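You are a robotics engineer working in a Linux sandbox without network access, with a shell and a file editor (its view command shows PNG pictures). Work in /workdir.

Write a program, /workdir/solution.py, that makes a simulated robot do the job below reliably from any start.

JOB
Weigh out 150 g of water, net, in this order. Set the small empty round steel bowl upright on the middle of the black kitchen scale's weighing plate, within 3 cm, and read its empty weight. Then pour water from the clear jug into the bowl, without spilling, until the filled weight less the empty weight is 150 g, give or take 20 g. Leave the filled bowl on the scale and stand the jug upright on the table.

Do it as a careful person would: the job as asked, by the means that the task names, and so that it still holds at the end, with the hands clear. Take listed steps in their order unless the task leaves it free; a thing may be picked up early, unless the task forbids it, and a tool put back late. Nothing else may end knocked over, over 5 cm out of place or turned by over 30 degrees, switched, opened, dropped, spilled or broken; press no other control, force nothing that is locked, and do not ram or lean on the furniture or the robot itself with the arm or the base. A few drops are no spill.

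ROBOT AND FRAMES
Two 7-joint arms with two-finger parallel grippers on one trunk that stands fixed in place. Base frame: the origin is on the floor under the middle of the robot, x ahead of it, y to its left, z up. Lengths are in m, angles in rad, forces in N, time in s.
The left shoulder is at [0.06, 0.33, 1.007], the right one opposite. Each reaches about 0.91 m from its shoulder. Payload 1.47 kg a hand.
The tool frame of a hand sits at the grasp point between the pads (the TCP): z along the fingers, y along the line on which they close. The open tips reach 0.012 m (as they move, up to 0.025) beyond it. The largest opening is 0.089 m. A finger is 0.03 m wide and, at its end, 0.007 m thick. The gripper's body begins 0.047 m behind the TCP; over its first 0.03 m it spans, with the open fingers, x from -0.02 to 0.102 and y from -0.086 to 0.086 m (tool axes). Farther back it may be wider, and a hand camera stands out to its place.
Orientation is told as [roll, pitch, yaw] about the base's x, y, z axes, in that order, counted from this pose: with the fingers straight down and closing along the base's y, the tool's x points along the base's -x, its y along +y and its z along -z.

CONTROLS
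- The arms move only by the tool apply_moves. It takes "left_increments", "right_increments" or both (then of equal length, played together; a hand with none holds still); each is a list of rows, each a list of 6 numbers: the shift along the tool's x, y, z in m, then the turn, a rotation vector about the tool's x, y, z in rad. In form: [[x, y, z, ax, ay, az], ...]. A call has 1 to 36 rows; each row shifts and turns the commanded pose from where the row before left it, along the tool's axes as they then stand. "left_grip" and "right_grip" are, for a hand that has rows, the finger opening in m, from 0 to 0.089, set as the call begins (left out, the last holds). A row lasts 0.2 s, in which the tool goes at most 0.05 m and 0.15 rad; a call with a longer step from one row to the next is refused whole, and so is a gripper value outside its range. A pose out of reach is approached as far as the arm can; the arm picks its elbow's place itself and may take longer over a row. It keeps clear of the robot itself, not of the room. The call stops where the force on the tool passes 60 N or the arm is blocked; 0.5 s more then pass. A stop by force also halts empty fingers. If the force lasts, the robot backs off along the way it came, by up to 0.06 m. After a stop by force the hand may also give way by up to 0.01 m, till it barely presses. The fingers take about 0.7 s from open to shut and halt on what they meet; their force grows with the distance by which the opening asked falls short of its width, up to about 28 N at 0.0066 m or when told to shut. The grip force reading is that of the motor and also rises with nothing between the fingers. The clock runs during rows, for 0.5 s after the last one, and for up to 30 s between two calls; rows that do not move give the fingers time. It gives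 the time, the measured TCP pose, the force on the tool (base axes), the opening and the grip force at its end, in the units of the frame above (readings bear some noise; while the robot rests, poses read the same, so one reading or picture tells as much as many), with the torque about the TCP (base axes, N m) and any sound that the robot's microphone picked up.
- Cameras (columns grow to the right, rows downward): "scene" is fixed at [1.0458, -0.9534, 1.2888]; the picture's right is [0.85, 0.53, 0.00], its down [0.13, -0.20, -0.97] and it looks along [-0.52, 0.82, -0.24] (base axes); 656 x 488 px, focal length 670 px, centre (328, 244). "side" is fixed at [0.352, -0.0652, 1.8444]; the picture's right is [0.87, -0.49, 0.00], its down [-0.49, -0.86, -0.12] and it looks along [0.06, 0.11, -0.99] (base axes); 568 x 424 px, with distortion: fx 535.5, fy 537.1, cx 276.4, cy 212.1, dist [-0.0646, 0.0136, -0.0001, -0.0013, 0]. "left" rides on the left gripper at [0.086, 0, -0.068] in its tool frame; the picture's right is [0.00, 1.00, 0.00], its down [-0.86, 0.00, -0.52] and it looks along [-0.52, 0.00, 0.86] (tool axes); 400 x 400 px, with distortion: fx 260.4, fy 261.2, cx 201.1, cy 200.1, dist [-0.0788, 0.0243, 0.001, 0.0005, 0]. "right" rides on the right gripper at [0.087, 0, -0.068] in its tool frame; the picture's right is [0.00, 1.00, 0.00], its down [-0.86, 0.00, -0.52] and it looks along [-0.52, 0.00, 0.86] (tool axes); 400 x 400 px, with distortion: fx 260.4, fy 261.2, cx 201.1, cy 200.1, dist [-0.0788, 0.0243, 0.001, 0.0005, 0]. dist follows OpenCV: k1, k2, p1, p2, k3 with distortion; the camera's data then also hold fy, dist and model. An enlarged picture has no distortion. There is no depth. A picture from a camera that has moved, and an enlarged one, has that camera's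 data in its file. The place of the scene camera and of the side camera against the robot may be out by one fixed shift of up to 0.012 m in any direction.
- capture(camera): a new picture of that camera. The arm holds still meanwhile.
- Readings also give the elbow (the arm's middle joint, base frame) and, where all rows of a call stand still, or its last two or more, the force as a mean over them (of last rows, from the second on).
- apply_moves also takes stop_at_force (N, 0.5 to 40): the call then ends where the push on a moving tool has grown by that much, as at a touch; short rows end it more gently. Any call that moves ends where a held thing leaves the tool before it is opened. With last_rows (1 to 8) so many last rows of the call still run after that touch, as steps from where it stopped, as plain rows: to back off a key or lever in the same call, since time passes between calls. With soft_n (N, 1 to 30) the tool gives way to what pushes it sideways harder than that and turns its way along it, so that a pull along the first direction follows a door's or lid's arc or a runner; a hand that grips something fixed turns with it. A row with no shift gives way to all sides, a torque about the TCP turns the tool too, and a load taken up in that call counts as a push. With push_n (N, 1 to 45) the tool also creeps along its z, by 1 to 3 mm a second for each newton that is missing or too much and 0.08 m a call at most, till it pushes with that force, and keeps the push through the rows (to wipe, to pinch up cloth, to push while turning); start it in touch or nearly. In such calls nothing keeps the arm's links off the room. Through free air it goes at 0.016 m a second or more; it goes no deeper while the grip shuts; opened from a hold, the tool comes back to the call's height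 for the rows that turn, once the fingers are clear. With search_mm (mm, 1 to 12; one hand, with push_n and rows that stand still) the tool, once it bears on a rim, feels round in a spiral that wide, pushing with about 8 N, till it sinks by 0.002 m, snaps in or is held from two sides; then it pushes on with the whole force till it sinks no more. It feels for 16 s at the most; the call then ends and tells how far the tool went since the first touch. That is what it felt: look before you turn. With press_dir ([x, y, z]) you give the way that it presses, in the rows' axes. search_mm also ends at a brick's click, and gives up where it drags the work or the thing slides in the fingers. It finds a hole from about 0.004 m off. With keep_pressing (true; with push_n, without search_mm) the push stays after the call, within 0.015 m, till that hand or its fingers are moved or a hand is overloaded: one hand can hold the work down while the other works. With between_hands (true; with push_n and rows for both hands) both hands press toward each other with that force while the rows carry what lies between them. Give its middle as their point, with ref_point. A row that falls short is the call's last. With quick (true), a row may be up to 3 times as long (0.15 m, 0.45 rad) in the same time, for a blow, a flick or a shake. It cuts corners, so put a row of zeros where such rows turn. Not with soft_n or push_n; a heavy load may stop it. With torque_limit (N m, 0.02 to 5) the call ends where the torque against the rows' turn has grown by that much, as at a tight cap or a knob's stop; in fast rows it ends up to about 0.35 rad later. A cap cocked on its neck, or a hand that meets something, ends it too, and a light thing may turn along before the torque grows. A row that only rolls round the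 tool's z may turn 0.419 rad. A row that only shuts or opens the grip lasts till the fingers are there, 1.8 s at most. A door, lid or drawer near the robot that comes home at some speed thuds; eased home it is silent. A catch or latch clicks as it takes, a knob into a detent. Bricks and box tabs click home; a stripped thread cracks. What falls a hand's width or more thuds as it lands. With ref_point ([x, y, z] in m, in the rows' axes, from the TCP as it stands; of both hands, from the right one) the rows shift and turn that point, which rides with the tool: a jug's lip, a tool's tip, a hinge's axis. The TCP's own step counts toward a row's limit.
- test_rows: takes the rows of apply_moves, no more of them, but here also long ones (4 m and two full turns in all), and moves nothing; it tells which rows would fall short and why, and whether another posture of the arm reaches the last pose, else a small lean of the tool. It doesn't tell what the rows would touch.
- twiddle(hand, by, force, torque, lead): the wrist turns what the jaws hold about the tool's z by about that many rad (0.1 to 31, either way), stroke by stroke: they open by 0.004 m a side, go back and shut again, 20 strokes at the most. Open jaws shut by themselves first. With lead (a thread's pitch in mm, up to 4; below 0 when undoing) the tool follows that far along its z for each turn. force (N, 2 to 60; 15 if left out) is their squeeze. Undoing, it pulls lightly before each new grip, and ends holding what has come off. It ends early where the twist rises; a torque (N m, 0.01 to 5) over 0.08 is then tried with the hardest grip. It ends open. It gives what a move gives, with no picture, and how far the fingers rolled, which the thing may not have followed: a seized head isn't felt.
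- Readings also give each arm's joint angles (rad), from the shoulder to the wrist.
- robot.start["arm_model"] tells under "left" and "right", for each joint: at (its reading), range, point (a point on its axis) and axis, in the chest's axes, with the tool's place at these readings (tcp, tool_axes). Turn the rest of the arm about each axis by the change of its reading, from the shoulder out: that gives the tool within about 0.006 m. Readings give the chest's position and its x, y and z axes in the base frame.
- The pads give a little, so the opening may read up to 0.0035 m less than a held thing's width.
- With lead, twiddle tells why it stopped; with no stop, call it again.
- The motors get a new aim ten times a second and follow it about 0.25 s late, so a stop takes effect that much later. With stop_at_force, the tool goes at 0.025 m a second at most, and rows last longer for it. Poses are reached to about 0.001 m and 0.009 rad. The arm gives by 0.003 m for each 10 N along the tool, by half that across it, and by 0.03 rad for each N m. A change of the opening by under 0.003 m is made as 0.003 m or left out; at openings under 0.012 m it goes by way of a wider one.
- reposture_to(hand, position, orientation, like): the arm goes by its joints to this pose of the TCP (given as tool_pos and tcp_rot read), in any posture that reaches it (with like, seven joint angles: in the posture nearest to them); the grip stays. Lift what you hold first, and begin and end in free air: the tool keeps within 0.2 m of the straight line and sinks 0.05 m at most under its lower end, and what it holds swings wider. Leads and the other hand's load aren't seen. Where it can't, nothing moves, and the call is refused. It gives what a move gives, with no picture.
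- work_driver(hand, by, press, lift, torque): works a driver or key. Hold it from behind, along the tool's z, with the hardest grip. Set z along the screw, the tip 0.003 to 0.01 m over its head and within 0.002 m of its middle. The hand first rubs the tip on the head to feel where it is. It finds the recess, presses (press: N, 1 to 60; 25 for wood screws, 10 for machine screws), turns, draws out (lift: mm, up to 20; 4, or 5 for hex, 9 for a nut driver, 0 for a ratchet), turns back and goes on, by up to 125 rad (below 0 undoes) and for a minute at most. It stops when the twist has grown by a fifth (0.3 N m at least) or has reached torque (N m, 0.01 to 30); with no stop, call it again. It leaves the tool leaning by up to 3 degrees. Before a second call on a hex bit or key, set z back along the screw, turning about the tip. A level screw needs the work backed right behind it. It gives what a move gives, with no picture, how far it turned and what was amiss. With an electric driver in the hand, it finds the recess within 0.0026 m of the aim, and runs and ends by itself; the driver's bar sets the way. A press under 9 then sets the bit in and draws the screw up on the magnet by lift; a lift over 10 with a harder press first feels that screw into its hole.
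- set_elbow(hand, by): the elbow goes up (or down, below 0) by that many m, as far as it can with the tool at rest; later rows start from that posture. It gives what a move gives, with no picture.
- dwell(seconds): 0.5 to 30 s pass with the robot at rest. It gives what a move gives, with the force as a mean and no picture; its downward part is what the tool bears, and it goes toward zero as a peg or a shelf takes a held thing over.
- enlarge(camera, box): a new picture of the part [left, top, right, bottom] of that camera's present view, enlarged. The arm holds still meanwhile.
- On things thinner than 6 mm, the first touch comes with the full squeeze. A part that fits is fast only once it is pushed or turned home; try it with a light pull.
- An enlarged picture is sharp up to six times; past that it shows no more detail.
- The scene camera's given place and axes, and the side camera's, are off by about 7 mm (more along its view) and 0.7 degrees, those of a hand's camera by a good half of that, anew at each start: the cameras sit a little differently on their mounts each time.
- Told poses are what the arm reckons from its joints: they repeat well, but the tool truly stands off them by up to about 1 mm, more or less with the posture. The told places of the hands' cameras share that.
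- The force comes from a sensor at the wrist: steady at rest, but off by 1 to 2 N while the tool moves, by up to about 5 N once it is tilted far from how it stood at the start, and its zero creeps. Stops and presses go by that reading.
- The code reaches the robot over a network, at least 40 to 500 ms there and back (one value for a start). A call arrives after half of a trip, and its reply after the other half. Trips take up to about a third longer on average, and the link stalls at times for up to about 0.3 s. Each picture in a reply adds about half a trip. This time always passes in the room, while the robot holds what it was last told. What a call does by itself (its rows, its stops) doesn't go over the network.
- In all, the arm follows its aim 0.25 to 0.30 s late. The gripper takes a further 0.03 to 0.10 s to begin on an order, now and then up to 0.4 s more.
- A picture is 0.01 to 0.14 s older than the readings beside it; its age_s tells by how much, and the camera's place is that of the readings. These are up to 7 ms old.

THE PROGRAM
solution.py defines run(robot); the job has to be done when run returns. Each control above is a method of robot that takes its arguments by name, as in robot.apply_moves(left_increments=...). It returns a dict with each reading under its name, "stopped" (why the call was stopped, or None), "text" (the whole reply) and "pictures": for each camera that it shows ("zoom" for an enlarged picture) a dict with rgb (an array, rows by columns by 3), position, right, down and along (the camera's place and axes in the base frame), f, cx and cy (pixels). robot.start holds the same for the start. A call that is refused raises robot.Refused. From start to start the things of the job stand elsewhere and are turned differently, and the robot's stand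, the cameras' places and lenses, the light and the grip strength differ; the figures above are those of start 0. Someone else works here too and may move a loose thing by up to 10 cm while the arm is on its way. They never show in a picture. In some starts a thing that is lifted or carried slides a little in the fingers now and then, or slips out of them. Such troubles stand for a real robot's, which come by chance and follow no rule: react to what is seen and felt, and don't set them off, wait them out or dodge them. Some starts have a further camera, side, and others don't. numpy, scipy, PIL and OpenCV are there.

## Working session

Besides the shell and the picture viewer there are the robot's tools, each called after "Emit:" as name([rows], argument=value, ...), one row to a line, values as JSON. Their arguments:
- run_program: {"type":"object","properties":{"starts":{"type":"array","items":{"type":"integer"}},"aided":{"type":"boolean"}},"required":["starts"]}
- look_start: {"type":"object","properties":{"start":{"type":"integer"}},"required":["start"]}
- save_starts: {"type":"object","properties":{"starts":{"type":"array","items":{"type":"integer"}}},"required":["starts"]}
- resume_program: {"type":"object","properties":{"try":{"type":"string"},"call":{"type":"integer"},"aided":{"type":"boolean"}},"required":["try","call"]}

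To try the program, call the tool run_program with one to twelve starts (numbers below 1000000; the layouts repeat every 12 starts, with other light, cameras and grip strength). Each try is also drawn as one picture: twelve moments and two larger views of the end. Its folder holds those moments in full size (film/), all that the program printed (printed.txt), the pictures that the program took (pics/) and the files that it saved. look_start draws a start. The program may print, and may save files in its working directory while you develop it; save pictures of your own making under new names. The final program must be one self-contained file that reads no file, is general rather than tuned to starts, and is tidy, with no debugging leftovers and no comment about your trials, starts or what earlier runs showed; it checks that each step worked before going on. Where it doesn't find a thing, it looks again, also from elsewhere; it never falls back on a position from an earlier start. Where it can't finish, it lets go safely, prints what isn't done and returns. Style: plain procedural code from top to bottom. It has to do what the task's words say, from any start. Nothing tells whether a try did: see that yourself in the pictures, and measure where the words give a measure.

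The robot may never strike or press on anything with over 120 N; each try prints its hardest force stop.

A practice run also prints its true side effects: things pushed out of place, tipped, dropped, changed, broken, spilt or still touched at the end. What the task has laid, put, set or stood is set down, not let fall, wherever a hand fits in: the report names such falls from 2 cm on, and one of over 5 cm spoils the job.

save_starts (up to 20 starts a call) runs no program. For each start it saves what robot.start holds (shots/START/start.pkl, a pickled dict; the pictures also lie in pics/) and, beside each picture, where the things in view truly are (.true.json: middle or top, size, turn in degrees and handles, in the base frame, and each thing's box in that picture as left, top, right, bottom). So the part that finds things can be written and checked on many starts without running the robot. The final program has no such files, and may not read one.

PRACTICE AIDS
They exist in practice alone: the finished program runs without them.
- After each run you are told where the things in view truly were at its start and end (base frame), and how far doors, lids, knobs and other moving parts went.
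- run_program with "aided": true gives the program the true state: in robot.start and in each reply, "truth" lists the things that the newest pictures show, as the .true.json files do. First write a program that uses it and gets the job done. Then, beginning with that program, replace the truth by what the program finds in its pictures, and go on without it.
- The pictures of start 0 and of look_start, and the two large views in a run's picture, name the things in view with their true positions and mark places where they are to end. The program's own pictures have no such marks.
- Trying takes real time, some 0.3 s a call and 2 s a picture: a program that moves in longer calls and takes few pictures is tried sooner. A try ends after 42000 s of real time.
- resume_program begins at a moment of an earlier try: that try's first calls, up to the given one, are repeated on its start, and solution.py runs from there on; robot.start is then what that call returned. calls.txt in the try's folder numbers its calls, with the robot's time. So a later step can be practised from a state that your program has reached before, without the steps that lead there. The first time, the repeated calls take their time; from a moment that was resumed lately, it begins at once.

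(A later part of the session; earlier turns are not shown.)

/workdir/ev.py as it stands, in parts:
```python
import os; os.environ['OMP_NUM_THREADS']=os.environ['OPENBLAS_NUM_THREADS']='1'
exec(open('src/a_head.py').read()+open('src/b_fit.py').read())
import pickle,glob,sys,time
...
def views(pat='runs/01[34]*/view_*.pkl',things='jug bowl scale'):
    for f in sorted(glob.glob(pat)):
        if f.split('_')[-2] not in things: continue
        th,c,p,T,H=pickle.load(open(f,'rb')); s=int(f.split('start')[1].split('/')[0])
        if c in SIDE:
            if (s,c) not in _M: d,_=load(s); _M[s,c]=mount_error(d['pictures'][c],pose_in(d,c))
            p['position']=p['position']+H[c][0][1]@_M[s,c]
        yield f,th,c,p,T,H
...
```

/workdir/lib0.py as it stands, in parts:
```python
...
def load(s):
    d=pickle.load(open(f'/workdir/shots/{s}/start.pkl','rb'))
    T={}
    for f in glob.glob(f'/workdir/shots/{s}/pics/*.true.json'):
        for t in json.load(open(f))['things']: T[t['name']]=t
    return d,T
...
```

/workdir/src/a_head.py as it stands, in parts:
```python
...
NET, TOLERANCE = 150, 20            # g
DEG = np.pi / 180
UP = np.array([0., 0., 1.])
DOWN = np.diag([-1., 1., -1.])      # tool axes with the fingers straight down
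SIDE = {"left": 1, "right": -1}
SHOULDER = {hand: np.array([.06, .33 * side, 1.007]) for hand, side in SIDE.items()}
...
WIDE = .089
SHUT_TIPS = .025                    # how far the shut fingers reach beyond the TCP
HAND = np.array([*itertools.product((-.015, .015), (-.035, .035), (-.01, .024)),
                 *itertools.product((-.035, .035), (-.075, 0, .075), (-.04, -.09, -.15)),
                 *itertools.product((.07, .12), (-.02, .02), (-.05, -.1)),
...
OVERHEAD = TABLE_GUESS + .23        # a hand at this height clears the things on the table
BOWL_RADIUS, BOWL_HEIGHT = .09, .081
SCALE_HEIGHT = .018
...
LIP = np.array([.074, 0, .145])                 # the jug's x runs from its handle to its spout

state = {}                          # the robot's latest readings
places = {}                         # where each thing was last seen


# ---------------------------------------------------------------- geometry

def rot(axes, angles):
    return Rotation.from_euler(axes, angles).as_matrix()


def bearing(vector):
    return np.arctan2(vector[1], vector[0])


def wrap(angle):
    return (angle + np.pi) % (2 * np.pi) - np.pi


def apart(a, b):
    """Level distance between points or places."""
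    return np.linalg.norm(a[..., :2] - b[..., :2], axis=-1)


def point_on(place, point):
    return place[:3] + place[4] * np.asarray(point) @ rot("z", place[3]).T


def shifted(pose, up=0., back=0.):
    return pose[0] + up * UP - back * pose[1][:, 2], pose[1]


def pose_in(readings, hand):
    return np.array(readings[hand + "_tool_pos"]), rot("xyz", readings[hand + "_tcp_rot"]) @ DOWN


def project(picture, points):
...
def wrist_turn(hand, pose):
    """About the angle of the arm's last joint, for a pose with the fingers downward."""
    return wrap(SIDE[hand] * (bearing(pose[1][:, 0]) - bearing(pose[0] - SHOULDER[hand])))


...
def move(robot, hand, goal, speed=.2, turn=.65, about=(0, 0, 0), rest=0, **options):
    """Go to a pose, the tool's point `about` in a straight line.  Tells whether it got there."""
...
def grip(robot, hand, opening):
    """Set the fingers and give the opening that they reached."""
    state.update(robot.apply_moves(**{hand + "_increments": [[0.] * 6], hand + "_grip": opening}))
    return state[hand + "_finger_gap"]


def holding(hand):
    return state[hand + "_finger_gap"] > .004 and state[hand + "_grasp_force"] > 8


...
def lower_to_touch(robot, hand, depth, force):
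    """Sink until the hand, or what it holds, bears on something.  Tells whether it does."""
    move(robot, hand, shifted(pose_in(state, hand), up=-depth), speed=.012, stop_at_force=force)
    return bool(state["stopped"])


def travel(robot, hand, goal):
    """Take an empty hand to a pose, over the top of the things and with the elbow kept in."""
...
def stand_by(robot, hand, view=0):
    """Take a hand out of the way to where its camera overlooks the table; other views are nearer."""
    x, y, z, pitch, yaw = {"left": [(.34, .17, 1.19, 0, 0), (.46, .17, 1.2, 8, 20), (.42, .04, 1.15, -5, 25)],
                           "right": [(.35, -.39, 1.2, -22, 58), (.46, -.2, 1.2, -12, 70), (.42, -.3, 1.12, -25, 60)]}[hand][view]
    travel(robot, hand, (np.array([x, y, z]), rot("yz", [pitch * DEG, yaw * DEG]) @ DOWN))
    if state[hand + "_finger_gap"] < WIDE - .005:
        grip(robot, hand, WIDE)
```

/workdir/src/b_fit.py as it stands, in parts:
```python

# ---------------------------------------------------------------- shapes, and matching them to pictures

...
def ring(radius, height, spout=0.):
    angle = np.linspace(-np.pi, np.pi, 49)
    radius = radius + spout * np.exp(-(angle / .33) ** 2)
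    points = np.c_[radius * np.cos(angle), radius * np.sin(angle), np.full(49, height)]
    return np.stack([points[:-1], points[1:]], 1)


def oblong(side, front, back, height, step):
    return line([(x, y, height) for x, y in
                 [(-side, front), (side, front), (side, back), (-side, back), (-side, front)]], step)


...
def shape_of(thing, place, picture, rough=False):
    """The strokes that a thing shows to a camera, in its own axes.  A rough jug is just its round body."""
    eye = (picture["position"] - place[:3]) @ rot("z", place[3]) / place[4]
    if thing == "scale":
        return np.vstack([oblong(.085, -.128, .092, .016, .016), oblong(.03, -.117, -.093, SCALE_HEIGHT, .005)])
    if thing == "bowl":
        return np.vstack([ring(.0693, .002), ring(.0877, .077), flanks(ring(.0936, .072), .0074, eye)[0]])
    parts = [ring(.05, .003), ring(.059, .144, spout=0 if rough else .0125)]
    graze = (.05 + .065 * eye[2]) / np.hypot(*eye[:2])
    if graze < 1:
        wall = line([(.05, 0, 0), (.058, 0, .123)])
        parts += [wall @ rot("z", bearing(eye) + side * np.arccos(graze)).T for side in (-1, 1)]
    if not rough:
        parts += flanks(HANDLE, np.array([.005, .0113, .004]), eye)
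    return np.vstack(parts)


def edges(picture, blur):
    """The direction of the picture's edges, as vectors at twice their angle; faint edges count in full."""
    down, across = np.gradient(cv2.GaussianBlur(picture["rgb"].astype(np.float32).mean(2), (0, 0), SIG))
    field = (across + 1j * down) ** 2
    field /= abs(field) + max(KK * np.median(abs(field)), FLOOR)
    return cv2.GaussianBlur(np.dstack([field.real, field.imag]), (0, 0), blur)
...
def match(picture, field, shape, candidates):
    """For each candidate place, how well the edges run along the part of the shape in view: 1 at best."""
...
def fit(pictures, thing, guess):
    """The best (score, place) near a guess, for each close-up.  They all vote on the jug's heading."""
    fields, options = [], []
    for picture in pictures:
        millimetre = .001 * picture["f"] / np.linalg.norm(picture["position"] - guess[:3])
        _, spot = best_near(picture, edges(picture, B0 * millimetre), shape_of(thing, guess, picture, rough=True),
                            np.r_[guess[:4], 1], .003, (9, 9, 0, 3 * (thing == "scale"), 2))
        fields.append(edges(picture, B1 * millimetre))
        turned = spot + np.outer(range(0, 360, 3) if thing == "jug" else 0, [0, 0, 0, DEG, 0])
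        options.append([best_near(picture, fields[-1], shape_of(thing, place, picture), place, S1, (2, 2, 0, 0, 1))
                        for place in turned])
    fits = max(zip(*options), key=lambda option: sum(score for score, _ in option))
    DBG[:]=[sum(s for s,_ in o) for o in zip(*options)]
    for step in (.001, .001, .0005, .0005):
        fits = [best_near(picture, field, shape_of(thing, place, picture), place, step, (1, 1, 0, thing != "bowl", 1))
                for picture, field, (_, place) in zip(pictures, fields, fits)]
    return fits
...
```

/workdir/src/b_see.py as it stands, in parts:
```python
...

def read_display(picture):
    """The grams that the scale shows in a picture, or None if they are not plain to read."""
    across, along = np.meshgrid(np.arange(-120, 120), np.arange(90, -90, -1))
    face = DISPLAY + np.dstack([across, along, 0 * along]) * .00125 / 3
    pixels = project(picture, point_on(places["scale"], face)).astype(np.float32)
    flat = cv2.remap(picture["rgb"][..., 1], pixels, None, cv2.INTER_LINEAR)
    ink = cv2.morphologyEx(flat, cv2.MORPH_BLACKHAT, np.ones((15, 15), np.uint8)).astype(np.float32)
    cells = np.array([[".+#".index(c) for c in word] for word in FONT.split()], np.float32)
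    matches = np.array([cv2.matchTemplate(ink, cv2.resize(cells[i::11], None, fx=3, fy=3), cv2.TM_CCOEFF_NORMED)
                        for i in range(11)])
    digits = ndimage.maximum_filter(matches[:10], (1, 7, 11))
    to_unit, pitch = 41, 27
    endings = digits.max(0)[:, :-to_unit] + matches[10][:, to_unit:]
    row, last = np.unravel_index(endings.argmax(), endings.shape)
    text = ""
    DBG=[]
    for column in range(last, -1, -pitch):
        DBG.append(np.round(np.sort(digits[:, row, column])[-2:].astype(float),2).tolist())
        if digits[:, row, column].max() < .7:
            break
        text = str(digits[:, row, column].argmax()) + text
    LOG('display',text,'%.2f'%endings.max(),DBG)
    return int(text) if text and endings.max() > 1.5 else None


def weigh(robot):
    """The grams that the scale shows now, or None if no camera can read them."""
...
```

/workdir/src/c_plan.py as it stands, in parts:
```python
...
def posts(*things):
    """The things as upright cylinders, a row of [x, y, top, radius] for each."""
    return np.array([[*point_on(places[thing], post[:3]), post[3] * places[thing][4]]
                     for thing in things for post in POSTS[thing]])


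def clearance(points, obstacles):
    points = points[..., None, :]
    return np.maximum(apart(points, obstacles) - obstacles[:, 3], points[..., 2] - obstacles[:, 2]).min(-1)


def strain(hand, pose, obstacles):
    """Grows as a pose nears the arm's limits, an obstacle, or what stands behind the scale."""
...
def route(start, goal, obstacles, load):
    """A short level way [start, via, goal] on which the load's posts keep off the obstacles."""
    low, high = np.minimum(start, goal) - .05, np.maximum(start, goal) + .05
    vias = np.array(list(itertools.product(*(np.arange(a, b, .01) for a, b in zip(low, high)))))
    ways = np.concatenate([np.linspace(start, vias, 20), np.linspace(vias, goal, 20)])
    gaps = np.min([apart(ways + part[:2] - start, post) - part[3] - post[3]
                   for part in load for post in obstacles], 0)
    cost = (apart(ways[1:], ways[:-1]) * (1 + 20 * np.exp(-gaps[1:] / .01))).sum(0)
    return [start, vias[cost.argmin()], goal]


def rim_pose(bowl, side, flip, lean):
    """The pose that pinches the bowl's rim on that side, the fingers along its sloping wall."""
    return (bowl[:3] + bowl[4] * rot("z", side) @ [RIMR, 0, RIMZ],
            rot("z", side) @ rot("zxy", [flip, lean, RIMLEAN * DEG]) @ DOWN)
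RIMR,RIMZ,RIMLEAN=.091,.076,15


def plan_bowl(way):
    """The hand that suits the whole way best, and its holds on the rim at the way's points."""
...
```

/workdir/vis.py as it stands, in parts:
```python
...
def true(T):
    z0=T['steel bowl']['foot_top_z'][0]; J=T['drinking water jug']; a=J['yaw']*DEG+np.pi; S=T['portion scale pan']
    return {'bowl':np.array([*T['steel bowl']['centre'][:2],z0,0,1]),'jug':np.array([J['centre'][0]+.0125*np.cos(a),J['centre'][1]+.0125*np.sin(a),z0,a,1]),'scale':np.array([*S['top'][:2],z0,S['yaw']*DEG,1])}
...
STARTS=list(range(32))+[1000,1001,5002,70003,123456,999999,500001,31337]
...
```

```bash
cd /workdir && cp -r src src_old && python3 - <<'E'
s=open('src/b_fit.py').read()
s=s.replace("return np.vstack([oblong(.085, -.128, .092, .016, .016), oblong(.03, -.117, -.093, SCALE_HEIGHT, .005)])",
"return np.vstack([oblong(.085, -.128, .092, .016, .016), *[oblong(.03, -.117, -.093, SCALE_HEIGHT, .007)] * 2])")
open('src/b_fit.py','w').write(s)
s=open('src/b_see.py').read()
font=s[s.index('FONT = '):s.index('def read_display')]
rd=s[s.index('def read_display'):]
s='''

# ---------------------------------------------------------------- looking

def corrected(name, picture):
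    """A picture with its camera's mount error taken out."""
    shift = pose_in(state, name)[1] @ mount_errors[name] if name in mount_errors else 0
    return dict(picture, position=picture["position"] + shift)


def plain_picture(robot, name):
    return corrected(name, robot.capture(camera=name)["pictures"][name])


def close_up(robot, name, middle, radius):
    """An enlarged picture of a ball of space, or None if the camera doesn't cover its middle."""
    camera = robot.start["pictures"][name]
    if name in SIDE:
        (then, axes_then), (now, axes_now) = pose_in(robot.start, name), pose_in(state, name)
        middle = then + axes_then @ axes_now.T @ (middle - now)
    size = np.array(camera["rgb"].shape[1::-1])
    pixel, depth = project(camera, middle), (middle - camera["position"]) @ camera["along"]
    if depth < .05 or (pixel < 10).any() or (pixel > size - 10).any():
        return None
    half = radius * camera["f"] / depth
    box = np.clip([pixel - half, pixel + half], 0, size).astype(int).ravel().tolist()
    return corrected(name, robot.enlarge(camera=name, box=box)["pictures"]["zoom"])


def look(robot, thing, guess, witnesses=SIDE):
    """The place of a thing near a guess, or None unless one of the witnessing cameras sees it there."""
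    middle, radius, likeness = LOOKS[thing]
    pictures = {name: picture for name in CAMERAS
                if (picture := close_up(robot, name, point_on(guess, middle), radius))}
    fits = fit(pictures.values(), thing, guess)
    seen = {name: place for name, (score, place) in zip(pictures, fits) if score > likeness}
    LOOKLOG(thing,guess,pictures,fits)
    if seen.keys().isdisjoint(witnesses):
        return None
    eyes = np.array([pictures[name]["position"] for name in seen]) - guess[:3]
    steep_and_near = eyes[:, 2] / (eyes ** 2).sum(1)
    return np.average(list(seen.values()), 0, steep_and_near ** 3)


def sightings(robot, thing):
    """The three likeliest places of a thing, from plain pictures of the whole table."""
    turns = np.arange(-24, 25, 8) * DEG if thing == "scale" else [0]
    grid = np.array([[[[x, y, table["height"], turn, 1] for x in np.arange(.26, .82, .005)]
                      for y in np.arange(-.42, .42, .005)] for turn in turns])
    if thing == "bowl" and "scale" in places:
        grid[..., 2] += SCALE_HEIGHT * (apart(grid, places["scale"]) < .09)
    total = 0
    for name in CAMERAS:
        picture = plain_picture(robot, name)
        field, rows = edges(picture, 1), np.concatenate(grid)
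        if thing != "scale":
            rows[..., 3] = bearing((rows[..., :3] - picture["position"]).T).T
        scores = [match(picture, field, shape_of(thing, row[len(row) // 2], picture, rough=True)[::2], row)
                  for row in rows]
        slack = 5 if name in SIDE else 11
        total += ndimage.maximum_filter(np.reshape(scores, grid.shape[:3]), (1, slack, slack))
    if thing == "jug" and "bowl" in places:
        total[apart(grid, places["bowl"]) < .13] = 0
    for _ in range(3):
        best = grid[np.unravel_index(total.argmax(), total.shape)]
        LOG('sighting',thing,best.round(3).tolist(),round(total.max(),2))
        total[apart(grid, best) < .04] = 0
        yield best


def find(robot, thing):
    """Look for a thing where it last stood, then all over the table.  Gives its place or None."""
    for guess in itertools.chain([places[thing]] if thing in places else [], sightings(robot, thing)):
        place = look(robot, thing, guess)
        if place is not None and apart(place, guess) > .02:
            place = look(robot, thing, place)
        if place is not None:
            return place
    return None


def has_moved(robot, thing):
    place = find(robot, thing)
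    return place is not None and apart(place, places[thing]) > .02


def confirm(robot, thing, hand):
    """Let a hand's camera tell exactly where a thing stands.  False if it is no longer about there."""
    place = look(robot, thing, places[thing], [hand])
    there = (place is not None and apart(place, places[thing]) < .025
             and abs(wrap(place[3] - places[thing][3])) < 15 * DEG)
    if there:
        places[thing] = place
    return there


def survey(robot, *things):
    """Find these things with both hands out of the way, if need be from several viewpoints."""
    for thing in things:
        for view in range(3):
            for hand in ("right", "left"):
                stand_by(robot, hand, view)
            place = find(robot, thing)
            if place is not None:
                places[thing] = place
                break
        else:
            raise RuntimeError(f"the {thing} is nowhere to be seen standing upright")


'''+font+rd
open('src/b_see.py','w').write(s)
s=open('src/b_fit.py').read()
s=s.replace("key=lambda option: sum(score for score, _ in option))","key=lambda option: sum(score for score, _ in option), default=[])")
open('src/b_fit.py','w').write(s)
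s=open('src/a_head.py').read()
s=s.replace("BOWL_RADIUS, BOWL_HEIGHT = .09, .081","BOWL_RADIUS, BOWL_HEIGHT = .101, .08")
s=s.replace('''places = {}                         # where each thing was last seen
''','''places = {}                         # where each thing was last seen
table = {}                          # its height
mount_errors = {}                   # of the hands' cameras
''')
s=s.replace('''
state = {} ''','''
CAMERAS = ("left", "right", "scene")
LOOKS = {"bowl": ((0, 0, .05), .135, .4),       # a ball round the thing, and the match that counts as seen
         "jug": ((0, 0, .085), .135, .37),
         "scale": ((0, -.018, .01), .155, .45)}

state = {} ''')
s=s.replace("(-.015, .015), (-.035, .035), (-.01, .024)","(-.015, .015), (-.045, .045), (-.01, .02)").replace("(-.075, 0, .075)","(-.08, 0, .08)")
s=s.replace("(.34, .17, 1.19, 0, 0)","(.36, .15, 1.2, -9, 0)").replace("(.35, -.39, 1.2, -22, 58)","(.36, -.38, 1.21, -29, 60)")
open('src/a_head.py','w').write(s)
E
cat > ev2.py <<'E'
from ev import *
import ev
exec(open('src/b_see.py').read())
from vis import STARTS,true
L=[]
def LOG(*a): L.append(a[-1])
def plain_picture(robot,name): return robot[name]
D=[(f,*pickle.load(open(f,'rb'))) for f in sorted(glob.glob('runs/01[34]*/survey.pkl'))]
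for s in STARTS: d,T=load(s); D.append((s,d['pictures'],true(T)))
table['height']=.82
for f,P,T in D[int(sys.argv[1])::2]:
    places.clear(); out=''
    for th in ('scale','bowl','jug'):
        L.clear(); t=time.time(); S=list(sightings(P,th)); places[th]=T[th]
        out+=f" | {th} "+' '.join('%3.0f:%.2f'%(apart(g,T[th])*1000,l) for g,l in zip(S[:2],L))+' %.1fs'%(time.time()-t)
    print(str(f)[-22:].replace('/survey.pkl',''),out,flush=True)
E
python3 ev2.py 0 > v/j.txt & python3 ev2.py 1; wait; cat v/j.txt; python3 ev.py scale
```

```text
013_start11  | scale  11:1.49  66:1.03 11.4s | bowl   4:1.30  40:0.85 2.6s | jug   7:0.98  45:0.67 1.2s
014_start12  | scale  14:1.21  43:0.81 11.0s | bowl   7:1.33  33:0.94 4.6s | jug  14:1.03  40:0.60 1.7s
014_start14  | scale  18:1.38  23:1.31 8.8s | bowl  13:1.60  27:1.14 1.2s | jug   7:0.98  47:0.57 1.3s
014_start16  | scale  14:1.42  26:1.01 7.5s | bowl   8:1.63  36:0.97 1.4s | jug  13:1.00 105:0.60 1.2s
014_start19  | scale   9:1.02 174:0.75 7.2s | bowl   9:1.25  33:0.84 1.9s | jug   7:1.00  34:0.61 1.6s
014_start21  | scale  11:1.40  30:1.01 14.3s | bowl  11:1.39  31:0.99 2.2s | jug  13:0.93  58:0.77 1.6s
014_start23  | scale   4:1.52  39:1.04 10.0s | bowl   5:1.45  40:0.95 1.6s | jug   4:1.31  42:0.78 1.2s
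0  | scale  14:1.23  26:0.84 8.3s | bowl   7:1.52  33:1.10 1.6s | jug   5:0.79  40:0.56 1.9s
2  | scale   9:1.37  31:0.97 8.4s | bowl   7:1.74  33:1.04 1.6s | jug  10:1.07  31:0.58 1.5s
4  | scale  15:1.58  26:0.96 8.2s | bowl  10:1.57  33:1.10 1.2s | jug   8:1.01  32:0.67 1.5s
6  | scale  24:1.43  39:0.96 12.4s | bowl  19:1.40  21:1.06 1.6s | jug 579:0.52  17:0.52 1.6s
8  | scale  25:1.49  20:1.02 7.6s | bowl  14:1.66  29:1.30 1.2s | jug  11:1.13  39:0.66 1.7s
10  | scale  18:1.13  53:0.75 9.9s | bowl  11:1.40  31:0.89 3.0s | jug  14:0.58  32:0.49 2.4s
12  | scale  14:1.21  43:0.79 11.7s | bowl  10:1.50  31:1.05 2.3s | jug  10:0.86  38:0.64 1.5s
14  | scale  18:1.34  23:1.09 10.5s | bowl  13:1.78  27:1.11 2.8s | jug  13:1.19  30:0.57 1.8s
16  | scale  14:1.45  26:0.87 11.9s | bowl   8:1.84  40:0.99 1.5s | jug  13:0.85  49:0.57 1.0s
18  | scale  17:1.50  23:1.03 7.5s | bowl  12:1.50  28:1.10 1.4s | jug  17:0.65 271:0.53 1.2s
20  | scale  21:1.23  20:0.86 8.6s | bowl  17:1.45  24:1.04 1.9s | jug  18:0.83  28:0.60 1.3s
22  | scale  21:1.32  20:0.95 10.3s | bowl  13:1.47  31:0.92 2.1s | jug  11:0.79 411:0.52 1.1s
24  | scale  14:0.98 123:0.73 7.2s | bowl   4:1.39  40:0.73 1.3s | jug  10:0.80  47:0.53 1.2s
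26  | scale   4:1.34  43:0.92 8.2s | bowl  12:1.68  30:1.12 1.4s | jug   3:1.12  69:0.55 1.4s
28  | scale  24:1.39  32:0.91 10.2s | bowl  18:1.54  22:1.14 3.3s | jug   8:0.92 161:0.46 2.9s
30  | scale  29:1.49  12:1.21 20.1s | bowl  22:1.35  21:1.11 4.4s | jug  20:0.71 354:0.65 3.3s
1000  | scale  11:1.43  49:0.89 7.4s | bowl  10:1.59  31:1.01 1.6s | jug  11:0.82 147:0.54 1.2s
5002  | scale  25:1.36  25:0.89 10.6s | bowl  19:1.50  24:1.15 1.6s | jug  17:0.58 151:0.50 1.4s
123456  | scale  17:1.17 312:0.86 7.0s | bowl  14:1.58  26:1.13 1.4s | jug  16:1.16  27:0.77 1.2s
500001  | scale  12:1.43 244:0.87 7.6s | bowl  12:1.59  29:1.23 1.4s | jug  12:0.80 505:0.63 1.2s
/013_start0  | scale  14:1.41  29:0.93 9.7s | bowl   7:1.45  33:1.01 1.4s | jug   9:1.00  32:0.63 1.3s
/013_start4  | scale  17:1.56  24:1.20 6.8s | bowl  10:1.64  33:1.08 1.3s | jug  11:0.99  29:0.59 2.7s
014_start13  | scale  16:1.38  25:0.90 11.7s | bowl  14:1.24  29:0.77 3.2s | jug   8:0.88  39:0.63 2.9s
014_start15  | scale  14:1.35  53:0.99 8.2s | bowl  16:1.35  25:1.02 1.4s | jug  19:1.14  66:0.70 1.4s
014_start18  | scale  17:1.58  23:1.12 7.7s | bowl  19:1.53  21:1.19 2.4s | jug  15:0.99  26:0.55 1.3s
014_start20  | scale  21:1.40  23:0.96 8.0s | bowl  17:1.36  24:0.98 1.6s | jug  17:0.91  90:0.60 1.3s
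014_start22  | scale  35:1.33  21:1.19 7.3s | bowl  13:1.13  28:0.80 1.7s | jug  14:0.88 129:0.62 1.5s
014_start29  | scale  24:1.23  48:1.06 9.9s | bowl  11:1.23  29:0.88 3.9s | jug   8:0.80 153:0.52 3.8s
1  | scale  19:1.26 310:0.83 13.4s | bowl  14:1.45  29:1.07 4.0s | jug  15:1.12  28:0.87 1.3s
3  | scale  10:1.36  31:0.86 7.8s | bowl  13:1.62  30:1.26 1.5s | jug  12:1.06  32:0.71 1.6s
5  | scale  22:1.42  35:0.94 15.1s | bowl  16:1.54  26:1.17 2.4s | jug   8:1.04  82:0.70 2.8s
7  | scale  17:1.27  23:0.87 10.6s | bowl   7:1.16  50:0.74 2.5s | jug  15:0.60 411:0.49 2.0s
9  | scale  12:1.33 200:0.94 9.5s | bowl  12:1.47  29:1.01 1.5s | jug  13:1.06  28:0.78 1.5s
11  | scale  15:1.40  29:0.99 15.5s | bowl   4:1.34  37:0.72 3.0s | jug  10:1.09  52:0.69 3.8s
13  | scale  26:1.08  15:0.78 12.2s | bowl  14:1.28  26:0.90 1.2s | jug   3:0.84  43:0.70 1.2s
15  | scale  14:1.35  48:0.96 10.6s | bowl  16:1.60  25:1.30 1.3s | jug  19:1.10  61:0.64 1.1s
17  | scale  19:1.40  34:0.95 5.8s | bowl  11:1.52  34:1.18 1.3s | jug   4:1.13  38:0.81 1.7s
19  | scale  17:1.21  25:0.70 7.6s | bowl  15:1.45  32:0.88 3.2s | jug  14:0.76 605:0.62 3.8s
21  | scale  11:1.41  39:0.93 12.7s | bowl  11:1.86  31:1.07 2.0s | jug  13:0.76 430:0.55 3.7s
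23  | scale   8:1.55  34:1.02 15.6s | bowl   9:1.53  33:0.96 2.5s | jug   9:1.21  37:0.70 2.3s
25  | scale  33:1.40  11:0.94 9.8s | bowl  17:1.40  25:0.96 1.5s | jug   8:1.09  39:0.65 1.2s
27  | scale   8:1.31  38:0.89 11.2s | bowl   9:1.47  32:1.04 1.5s | jug  12:1.11 524:0.66 1.1s
29  | scale  20:1.25  56:0.81 9.2s | bowl  16:1.26  26:0.94 2.1s | jug   8:0.89  88:0.62 1.4s
31  | scale  15:1.20  25:0.81 7.7s | bowl   6:1.44  36:0.91 1.4s | jug   8:0.76 554:0.69 1.3s
1001  | scale  11:1.32  32:0.92 9.2s | bowl  12:1.56  30:1.18 1.4s | jug   8:1.17  34:0.69 1.1s
70003  | scale  13:0.94  27:0.75 9.1s | bowl  10:1.35  33:0.97 1.6s | jug  10:0.65  30:0.44 2.2s
999999  | scale  18:1.36  27:0.89 7.3s | bowl  17:1.36  23:1.05 1.5s | jug  18:0.94  22:0.77 1.4s
31337  | scale  22:1.30  18:0.98 7.8s | bowl  13:1.47  29:1.09 2.7s | jug  11:1.17  32:0.87 1.3s
left 22 bad 0 err med 2.4 max 6.5 size 0.988+-0.009 score [0.35 0.37 0.37 0.57] margin [0. 0. 0. 0.] false [0.21 0.27 0.27 0.34] t 0.51
right 24 bad 7 err med 4.3 max 10.0 size 0.997+-0.011 score [0.36 0.52 0.63 0.72] margin [0. 0. 0. 0.] false [0.27 0.38 0.43 0.43] t 0.55
     013_start0/31_scale_right [10.36, 0.99, 0.99, 0.65, 0.0]
     013_start11/08_scale_right [12.24, 0.67, 1.02, 0.76, 0.0]
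     013_start11/12_scale_right [12.46, 0.87, 1.02, 0.46, 0.0]
     013_start11/21_scale_right [12.27, 0.64, 1.02, 0.62, 0.0]
     013_start11/31_scale_right [13.32, 0.33, 1.02, 0.61, 0.0]
     013_start11/41_scale_right [12.32, 0.54, 1.02, 0.63, 0.0]
     013_start11/52_scale_right [13.31, 0.53, 1.02, 0.61, 0.0]
scene 25 bad 7 err med 17.5 max 23.4 size 1.002+-0.020 score [0.33 0.44 0.44 0.65] margin [0. 0. 0. 0.] false [0.24 0.46 0.46 0.69] t 0.54
right_near 1 bad 0 err med 1.4 max 1.4 size 0.992+-0.000 score [0.57 0.57 0.57 0.57] margin [0. 0. 0. 0.] false [0.3 0.3 0.3 0.3] t 0.55
left_near 3 bad 2 err med 2.9 max 2.9 size 1.004+-0.000 score [0.45 0.45 0.45 0.45] margin [0. 0. 0. 0.] false [0.15 0.14 0.15 0.21] t 0.55
     013_start11/11_scale_left [40.36, 8.76, 1.02, 0.19, 0.0]
     013_start4/11_scale_left [30.15, -2.51, 1.02, 0.29, 0.0]
```

```bash
cd /workdir && python3 - <<'E'
s=open('src/b_see.py').read()
s=s.replace("np.arange(-24, 25, 8)","np.arange(-16, 17, 8)")
s=s.replace('''    if thing == "jug" and "bowl" in places:
        total[''','''    total = ndimage.uniform_filter(total, (1, 5, 5))
    if thing == "jug" and "bowl" in places:
        total[''')
open('src/b_see.py','w').write(s)
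s=open('src/c_plan.py').read()
s=s.replace("[RIMR, 0, RIMZ]","[.091, 0, .076]").replace("RIMLEAN * DEG","15 * DEG").replace("RIMR,RIMZ,RIMLEAN=.091,.076,15\n","")
s=s.replace('''    vias = np.array(list(itertools.product(*(np.arange(a, b, .01) for a, b in zip(low, high)))))
''','''    vias = np.array(list(itertools.product(np.arange(low[0], places["scale"][0] + .055, .01),
                                           np.arange(low[1], high[1], .01))))
''')
open('src/c_plan.py','w').write(s)
E
cat > src/d_task.py <<'E'


# ---------------------------------------------------------------- the bowl

def feel_table(robot):
    """Touch a free spot between the things, and stand them all on the height that is felt."""
    for _ in range(ATTEMPTS):
        survey(robot, "scale", "bowl", "jug")
        feet, obstacles = np.array(list(places.values())), posts(*places)
        poses = [(np.array([x, y, table["height"] + SHUT_TIPS]), rot("z", yaw * DEG) @ DOWN)
                 for x, y in itertools.product(*np.linspace(feet.min(0) + .02, feet.max(0) - .02, 10).T[:2])
                 for yaw in range(0, 360, 45)]
        hand, pose = min(itertools.product(SIDE, poses), key=lambda option: strain(*option, obstacles)
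                         + .02 * abs(wrist_turn(*option) - state[option[0] + "_joint angles"][6]))
        LOG('feel',hand,pose[0],strain(hand,pose,obstacles))
        grip(robot, hand, 0)
        if (travel(robot, hand, shifted(pose, up=.16)) and probe(robot, hand, shifted(pose, up=.025))
                and lower_to_touch(robot, hand, .05, 3)):
            table["height"] = pose_in(state, hand)[0][2] - SHUT_TIPS
            LOG('felt',table["height"])
            for place in places.values():
                place[2] = table["height"]
            return
    raise RuntimeError("the table could not be felt")


def carry_bowl(robot):
    """One attempt to carry the bowl by its rim, low over the table, onto the middle of the plate."""
    way = route(places["bowl"][:2], places["scale"][:2], posts("jug"), posts("bowl"))
    hand, holds = plan_bowl(way)
    if not (travel(robot, hand, shifted(rim_pose(places["bowl"], *holds[0]), back=.06))
            and confirm(robot, "bowl", hand) and not has_moved(robot, "jug")):
        return
    bowl = places["bowl"]
    pose = rim_pose(bowl, *holds[0])
    grip(robot, hand, .055)
    if (move(robot, hand, shifted(pose, back=.045)) and probe(robot, hand, pose)
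            and .012 < grip(robot, hand, 0) < .026):
        lifted, halfway, over_plate = (
            rim_pose(np.r_[stop, table["height"] + SCALE_HEIGHT + .022, bowl[3:]], *hold)
            for stop, hold in zip([bowl[:2], *way[1:]], holds))
        if (move(robot, hand, lifted, speed=.06) and move(robot, hand, halfway, speed=.14)
                and move(robot, hand, over_plate, speed=.14) and not has_moved(robot, "scale")):
            places["bowl"] = np.r_[point_on(places["scale"], SCALE_HEIGHT * UP), bowl[3:]]
        elif holding(hand):
            move(robot, hand, halfway, speed=.14)
            move(robot, hand, lifted, speed=.14)
        if holding(hand):
            lower_to_touch(robot, hand, .06, 3)
            LOG('touch', pose_in(state,hand)[0][2]-pose[0][2])
    grip(robot, hand, .05)
    move(robot, hand, shifted(pose_in(state, hand), up=.02, back=.04), speed=.1)


def put_bowl_on_scale(robot):
    survey(robot, "scale", "bowl", "jug")
    for _ in range(ATTEMPTS):
        scale, jug = places["scale"], places["jug"]
        if clearance(scale[:3], posts("jug")) < BOWL_RADIUS + .01:
            away = bearing(jug - scale)
            spot = scale[:3] + rot("z", away) @ [max(apart(jug, scale), .2), 0, 0]
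            shift_jug(robot, spot[:2], away + np.copysign(90 * DEG, wrap(jug[3] - away)))
        else:
            carry_bowl(robot)
        review(robot)
        LOG('bowl off',apart(places["bowl"], places["scale"]))
        if apart(places["bowl"], places["scale"]) < .017:
            return
    raise RuntimeError("the bowl would not go onto the middle of the plate")


# ---------------------------------------------------------------- the jug

# Holds on the jug's handle, as poses in the jug's axes.  From above, the fingertips brace against the
# jug's wall; the hook has one finger through the handle from the side, so that the jug hangs on it.
FROM_ABOVE = [(np.array([-.072, 0, .125]), rot("zy", [flip, -8 * DEG]) @ DOWN) for flip in (0, np.pi)]
HOOK = (np.array([-.094, .003, .105]), rot("x", -2 * DEG) @ np.array([[0, -1, 0], [0, 0, -1], [1, 0, 0.]]))
HOOK_YAW = 5 * DEG


def jug_pose(hold, where, yaw, tilt=0., point=(0, 0, 0)):
    """The tool's pose at which that point of the jug is `where`, the spout turned to `yaw`."""
    axes = rot("yz", [tilt, yaw])
    return where + places["jug"][4] * axes @ (hold[0] - point), axes @ hold[1]


def shift_jug(robot, spot, yaw):
    """One attempt to take the jug, just clear of the table, to a spot and a heading."""
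    obstacles = posts("bowl", "scale")
    jug = places["jug"]
    hold = min(FROM_ABOVE, key=lambda hold: strain("left", jug_pose(hold, jug[:3], jug[3]), obstacles)
               + strain("left", jug_pose(hold, np.r_[spot, jug[2]], yaw), obstacles))
    LOG('shift',spot,hold is FROM_ABOVE[1])
    if not (travel(robot, "left", jug_pose(hold, point_on(jug, (-.012, 0, .07)), jug[3]))
            and confirm(robot, "jug", "left")):
        return False
    jug = places["jug"]
    foot = point_on(jug, (.006, 0, 0))
    stops = zip([*route(foot[:2], spot, obstacles, posts("jug")), spot], [jug[3]] * 3 + [yaw])
    grip(robot, "left", .055)
    carried = (move(robot, "left", jug_pose(hold, point_on(jug, (-.012, 0, .055)), jug[3]))
               and probe(robot, "left", jug_pose(hold, point_on(jug, (-.012, 0, 0)), jug[3]))
               and grip(robot, "left", .032) < .036
               and move(robot, "left", jug_pose(hold, foot, jug[3]), speed=.02)
               and .016 < grip(robot, "left", 0) < .028
               and all(move(robot, "left", jug_pose(hold, np.r_[xy, foot[2] + .015], heading),
                            speed=.12, about=-hold[0] @ hold[1]) for xy, heading in stops))
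    if holding("left"):
        lower_to_touch(robot, "left", .03, 6)
    grip(robot, "left", .055)
    position, axes = pose_in(state, "left")
    spout = axes @ hold[1][0]
    places["jug"] = np.r_[(position - spout * hold[0][0] * jug[4])[:2], jug[2], bearing(spout), jug[4]]
    move(robot, "left", (position - .012 * spout + .14 * UP, axes), speed=.1)
    grip(robot, "left", WIDE)
    return carried and confirm(robot, "jug", "left")


def hook_jug(robot):
    """One attempt to put a finger through the jug's handle and grip it."""
    pose = jug_pose(HOOK, places["jug"][:3], places["jug"][3])
    grip(robot, "left", .034)
    if (travel(robot, "left", shifted(pose, up=.16, back=.045))
            and move(robot, "left", shifted(pose, up=.08, back=.045))
            and probe(robot, "left", shifted(pose, back=.045)) and not has_moved(robot, "jug")):
        if probe(robot, "left", pose) and .007 < grip(robot, "left", 0) < .015:
            return True
        unhook(robot)
    return False


def unhook(robot):
    grip(robot, "left", .034)
    move(robot, "left", shifted(pose_in(state, "left"), back=.05), speed=.05)


def pouring_pose(yaw, tilt):
    """The lip a little short of the bowl's middle, and as low as the jug's wall over the rim allows."""
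    slope = tilt + 4 * DEG
    over_rim = (.054 * np.cos(slope) + .01) / np.sin(slope)
    lip = places["bowl"][:3] + places["bowl"][4] * rot("z", yaw) @ [-.04, 0, .072 + over_rim]
    return jug_pose(HOOK, lip, yaw, tilt, LIP)


def pour(robot, empty):
    """Lift the hooked jug, tip it step by step until the scale shows the net weight, and stand it back."""
    jug = places["jug"]
    yaw = bearing(places["bowl"][:3] - SHOULDER["left"]) + 50 * DEG
    lip = jug[4] * (LIP - HOOK[0]) @ HOOK[1]
    lifted = jug_pose(HOOK, jug[:3] + .035 * UP, jug[3])
    beside = jug_pose(HOOK, places["bowl"][:3] + rot("z", yaw) @ [-.1, 0, .16], yaw, 15 * DEG, LIP)
    if move(robot, "left", lifted, speed=.05) and move(robot, "left", beside, speed=.1, turn=.3):
        onset = first_drop(robot)
        tilt, net = onset - 10 * DEG, 0
        while move(robot, "left", pouring_pose(yaw, tilt), speed=.08, turn=.25, about=lip, rest=4):
            grams = weigh(robot)
            LOG('POUR %.1f'%(tilt/DEG), grams and grams-empty, state['clock'])
            if grams is None or grams - empty >= NET - 8 or tilt > onset + 24 * DEG:
                break
            net = max(net, grams - empty)
            tilt += np.clip((NET - net) / 45, .5, 2.5) * DEG
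        if holding("left"):
            move(robot, "left", pouring_pose(yaw, tilt - 15 * DEG), turn=.5, about=lip, rest=8)
            move(robot, "left", beside, speed=.1, turn=.4, about=lip)
    if holding("left"):
        move(robot, "left", lifted, speed=.1, turn=.4)
        lower_to_touch(robot, "left", .055, 5)
    unhook(robot)
E
sed -n 1,400p runs/013_start4/log.txt | grep POUR | tr '\n' ';'; echo; grep POUR runs/013_start0/log.txt | tr '\n' ';'; echo; grep POUR runs/013_start11/log.txt | tr '\n' ';'
cat > t.py <<'E'
from ev import *
for f,th,c,p,T,H in views('runs/01[34]*/view_0[3-6]*.pkl','jug'):
    (s,P),=fit([p],th,T)
    F=edges(p,1); zs=np.arange(.015,.13,.001)
    S=np.array([match(p,F,ring(.0485+.065*z,z),P[None])[0] for z in zs]); z=zs[S.argmax()]
    print(f[5:-4],'%.2f'%s,'level %.3f %.2f next %.2f'%(z,S.max(),S[abs(zs-z)>.008].max()),'ml %.0f'%(np.pi*(.0485+.065*z/2)**2*(z-.003)*1e6))
E
python3 t.py
```

```text
POUR 45.0 0 174.6;POUR 48.0 0 177.4;POUR 51.0 0 180.2;POUR 54.0 0 183.1;POUR 57.0 2 185.8;POUR 59.0 40 188.5;POUR 61.0 64 191.1;POUR 62.9 88 193.8;POUR 64.3 114 196.6;POUR 65.1 140 199.3;POUR 65.6 154 202.0;POUR net 157;
POUR 45.0 0 168.1;POUR 48.0 0 170.3;POUR 51.0 0 172.5;POUR 54.0 0 174.7;POUR 57.0 27 176.9;POUR 59.0 57 179.1;POUR 61.0 80 181.4;POUR 62.6 106 183.6;POUR 63.5 132 185.8;POUR 64.0 146 188.1;POUR net 151;
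POUR 45.0 0 229.2;POUR 48.0 0 231.5;POUR 51.0 0 233.8;POUR 54.0 3 236.0;POUR 56.0 23 238.3;POUR 58.0 53 240.6;POUR 60.0 76 242.8;POUR 61.6 101 245.1;POUR 62.7 123 247.4;POUR 63.3 145 249.7;POUR net 151;013_start0/view_04_jug_left 0.52 level 0.044 0.50 next 0.38 ml 321
013_start0/view_05_jug_right 0.34 level 0.048 0.32 next 0.12 ml 354
013_start0/view_06_jug_scene 0.54 level 0.047 0.42 next 0.14 ml 346
013_start11/view_04_jug_left 0.55 level 0.050 0.71 next 0.62 ml 371
013_start11/view_05_jug_right 0.49 level 0.048 0.59 next 0.12 ml 354
013_start11/view_06_jug_scene 0.41 level 0.051 0.56 next 0.12 ml 379
013_start4/view_04_jug_left 0.47 level 0.049 0.43 next 0.33 ml 363
013_start4/view_05_jug_right 0.30 level 0.048 0.52 next 0.16 ml 354
013_start4/view_06_jug_scene 0.54 level 0.047 0.58 next 0.22 ml 346
014_start12/view_04_jug_left 0.51 level 0.044 0.55 next 0.36 ml 321
014_start12/view_05_jug_right 0.59 level 0.048 0.63 next 0.25 ml 354
014_start12/view_06_jug_scene 0.50 level 0.047 0.58 next 0.25 ml 346
014_start13/view_04_jug_left 0.42 level 0.037 0.53 next 0.48 ml 264
014_start13/view_05_jug_right 0.37 level 0.048 0.41 next 0.10 ml 354
014_start13/view_06_jug_scene 0.40 level 0.047 0.47 next 0.28 ml 346
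014_start14/view_04_jug_left 0.60 level 0.055 0.63 next 0.52 ml 413
014_start14/view_05_jug_right 0.39 level 0.049 0.48 next 0.15 ml 363
014_start14/view_06_jug_scene 0.36 level 0.047 0.52 next 0.09 ml 346
014_start15/view_03_jug_left 0.50 level 0.050 0.74 next 0.64 ml 371
014_start15/view_04_jug_right 0.46 level 0.048 0.57 next 0.18 ml 354
014_start15/view_05_jug_scene 0.51 level 0.047 0.51 next 0.15 ml 346
014_start16/view_04_jug_left 0.53 level 0.049 0.51 next 0.36 ml 363
014_start16/view_05_jug_right 0.44 level 0.049 0.60 next 0.18 ml 363
014_start16/view_06_jug_scene 0.33 level 0.053 0.50 next 0.13 ml 396
014_start18/view_04_jug_left 0.52 level 0.048 0.44 next 0.26 ml 354
014_start18/view_05_jug_right 0.51 level 0.047 0.61 next 0.12 ml 346
014_start18/view_06_jug_scene 0.48 level 0.047 0.57 next 0.18 ml 346
014_start19/view_04_jug_left 0.56 level 0.049 0.56 next 0.36 ml 363
014_start19/view_05_jug_right 0.39 level 0.053 0.51 next 0.18 ml 396
014_start19/view_06_jug_scene 0.52 level 0.048 0.59 next 0.17 ml 354
014_start20/view_04_jug_left 0.55 level 0.054 0.71 next 0.59 ml 405
014_start20/view_05_jug_right 0.47 level 0.048 0.41 next 0.13 ml 354
014_start20/view_06_jug_scene 0.22 level 0.039 0.23 next 0.22 ml 280
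014_start21/view_03_jug_left 0.44 level 0.044 0.47 next 0.31 ml 321
014_start21/view_04_jug_right 0.40 level 0.048 0.45 next 0.11 ml 354
014_start21/view_05_jug_scene 0.45 level 0.049 0.49 next 0.14 ml 363
014_start22/view_03_jug_left 0.53 level 0.050 0.61 next 0.37 ml 371
014_start22/view_04_jug_right 0.34 level 0.048 0.60 next 0.13 ml 354
014_start22/view_05_jug_scene 0.37 level 0.047 0.56 next 0.18 ml 346
014_start23/view_04_jug_left 0.55 level 0.052 0.68 next 0.56 ml 388
014_start23/view_05_jug_right 0.53 level 0.048 0.57 next 0.14 ml 354
014_start23/view_06_jug_scene 0.50 level 0.048 0.60 next 0.11 ml 354
014_start29/view_03_jug_left 0.55 level 0.048 0.58 next 0.33 ml 354
014_start29/view_04_jug_right 0.41 level 0.051 0.38 next 0.09 ml 379
014_start29/view_05_jug_scene 0.34 level 0.047 0.33 next 0.21 ml 346
```

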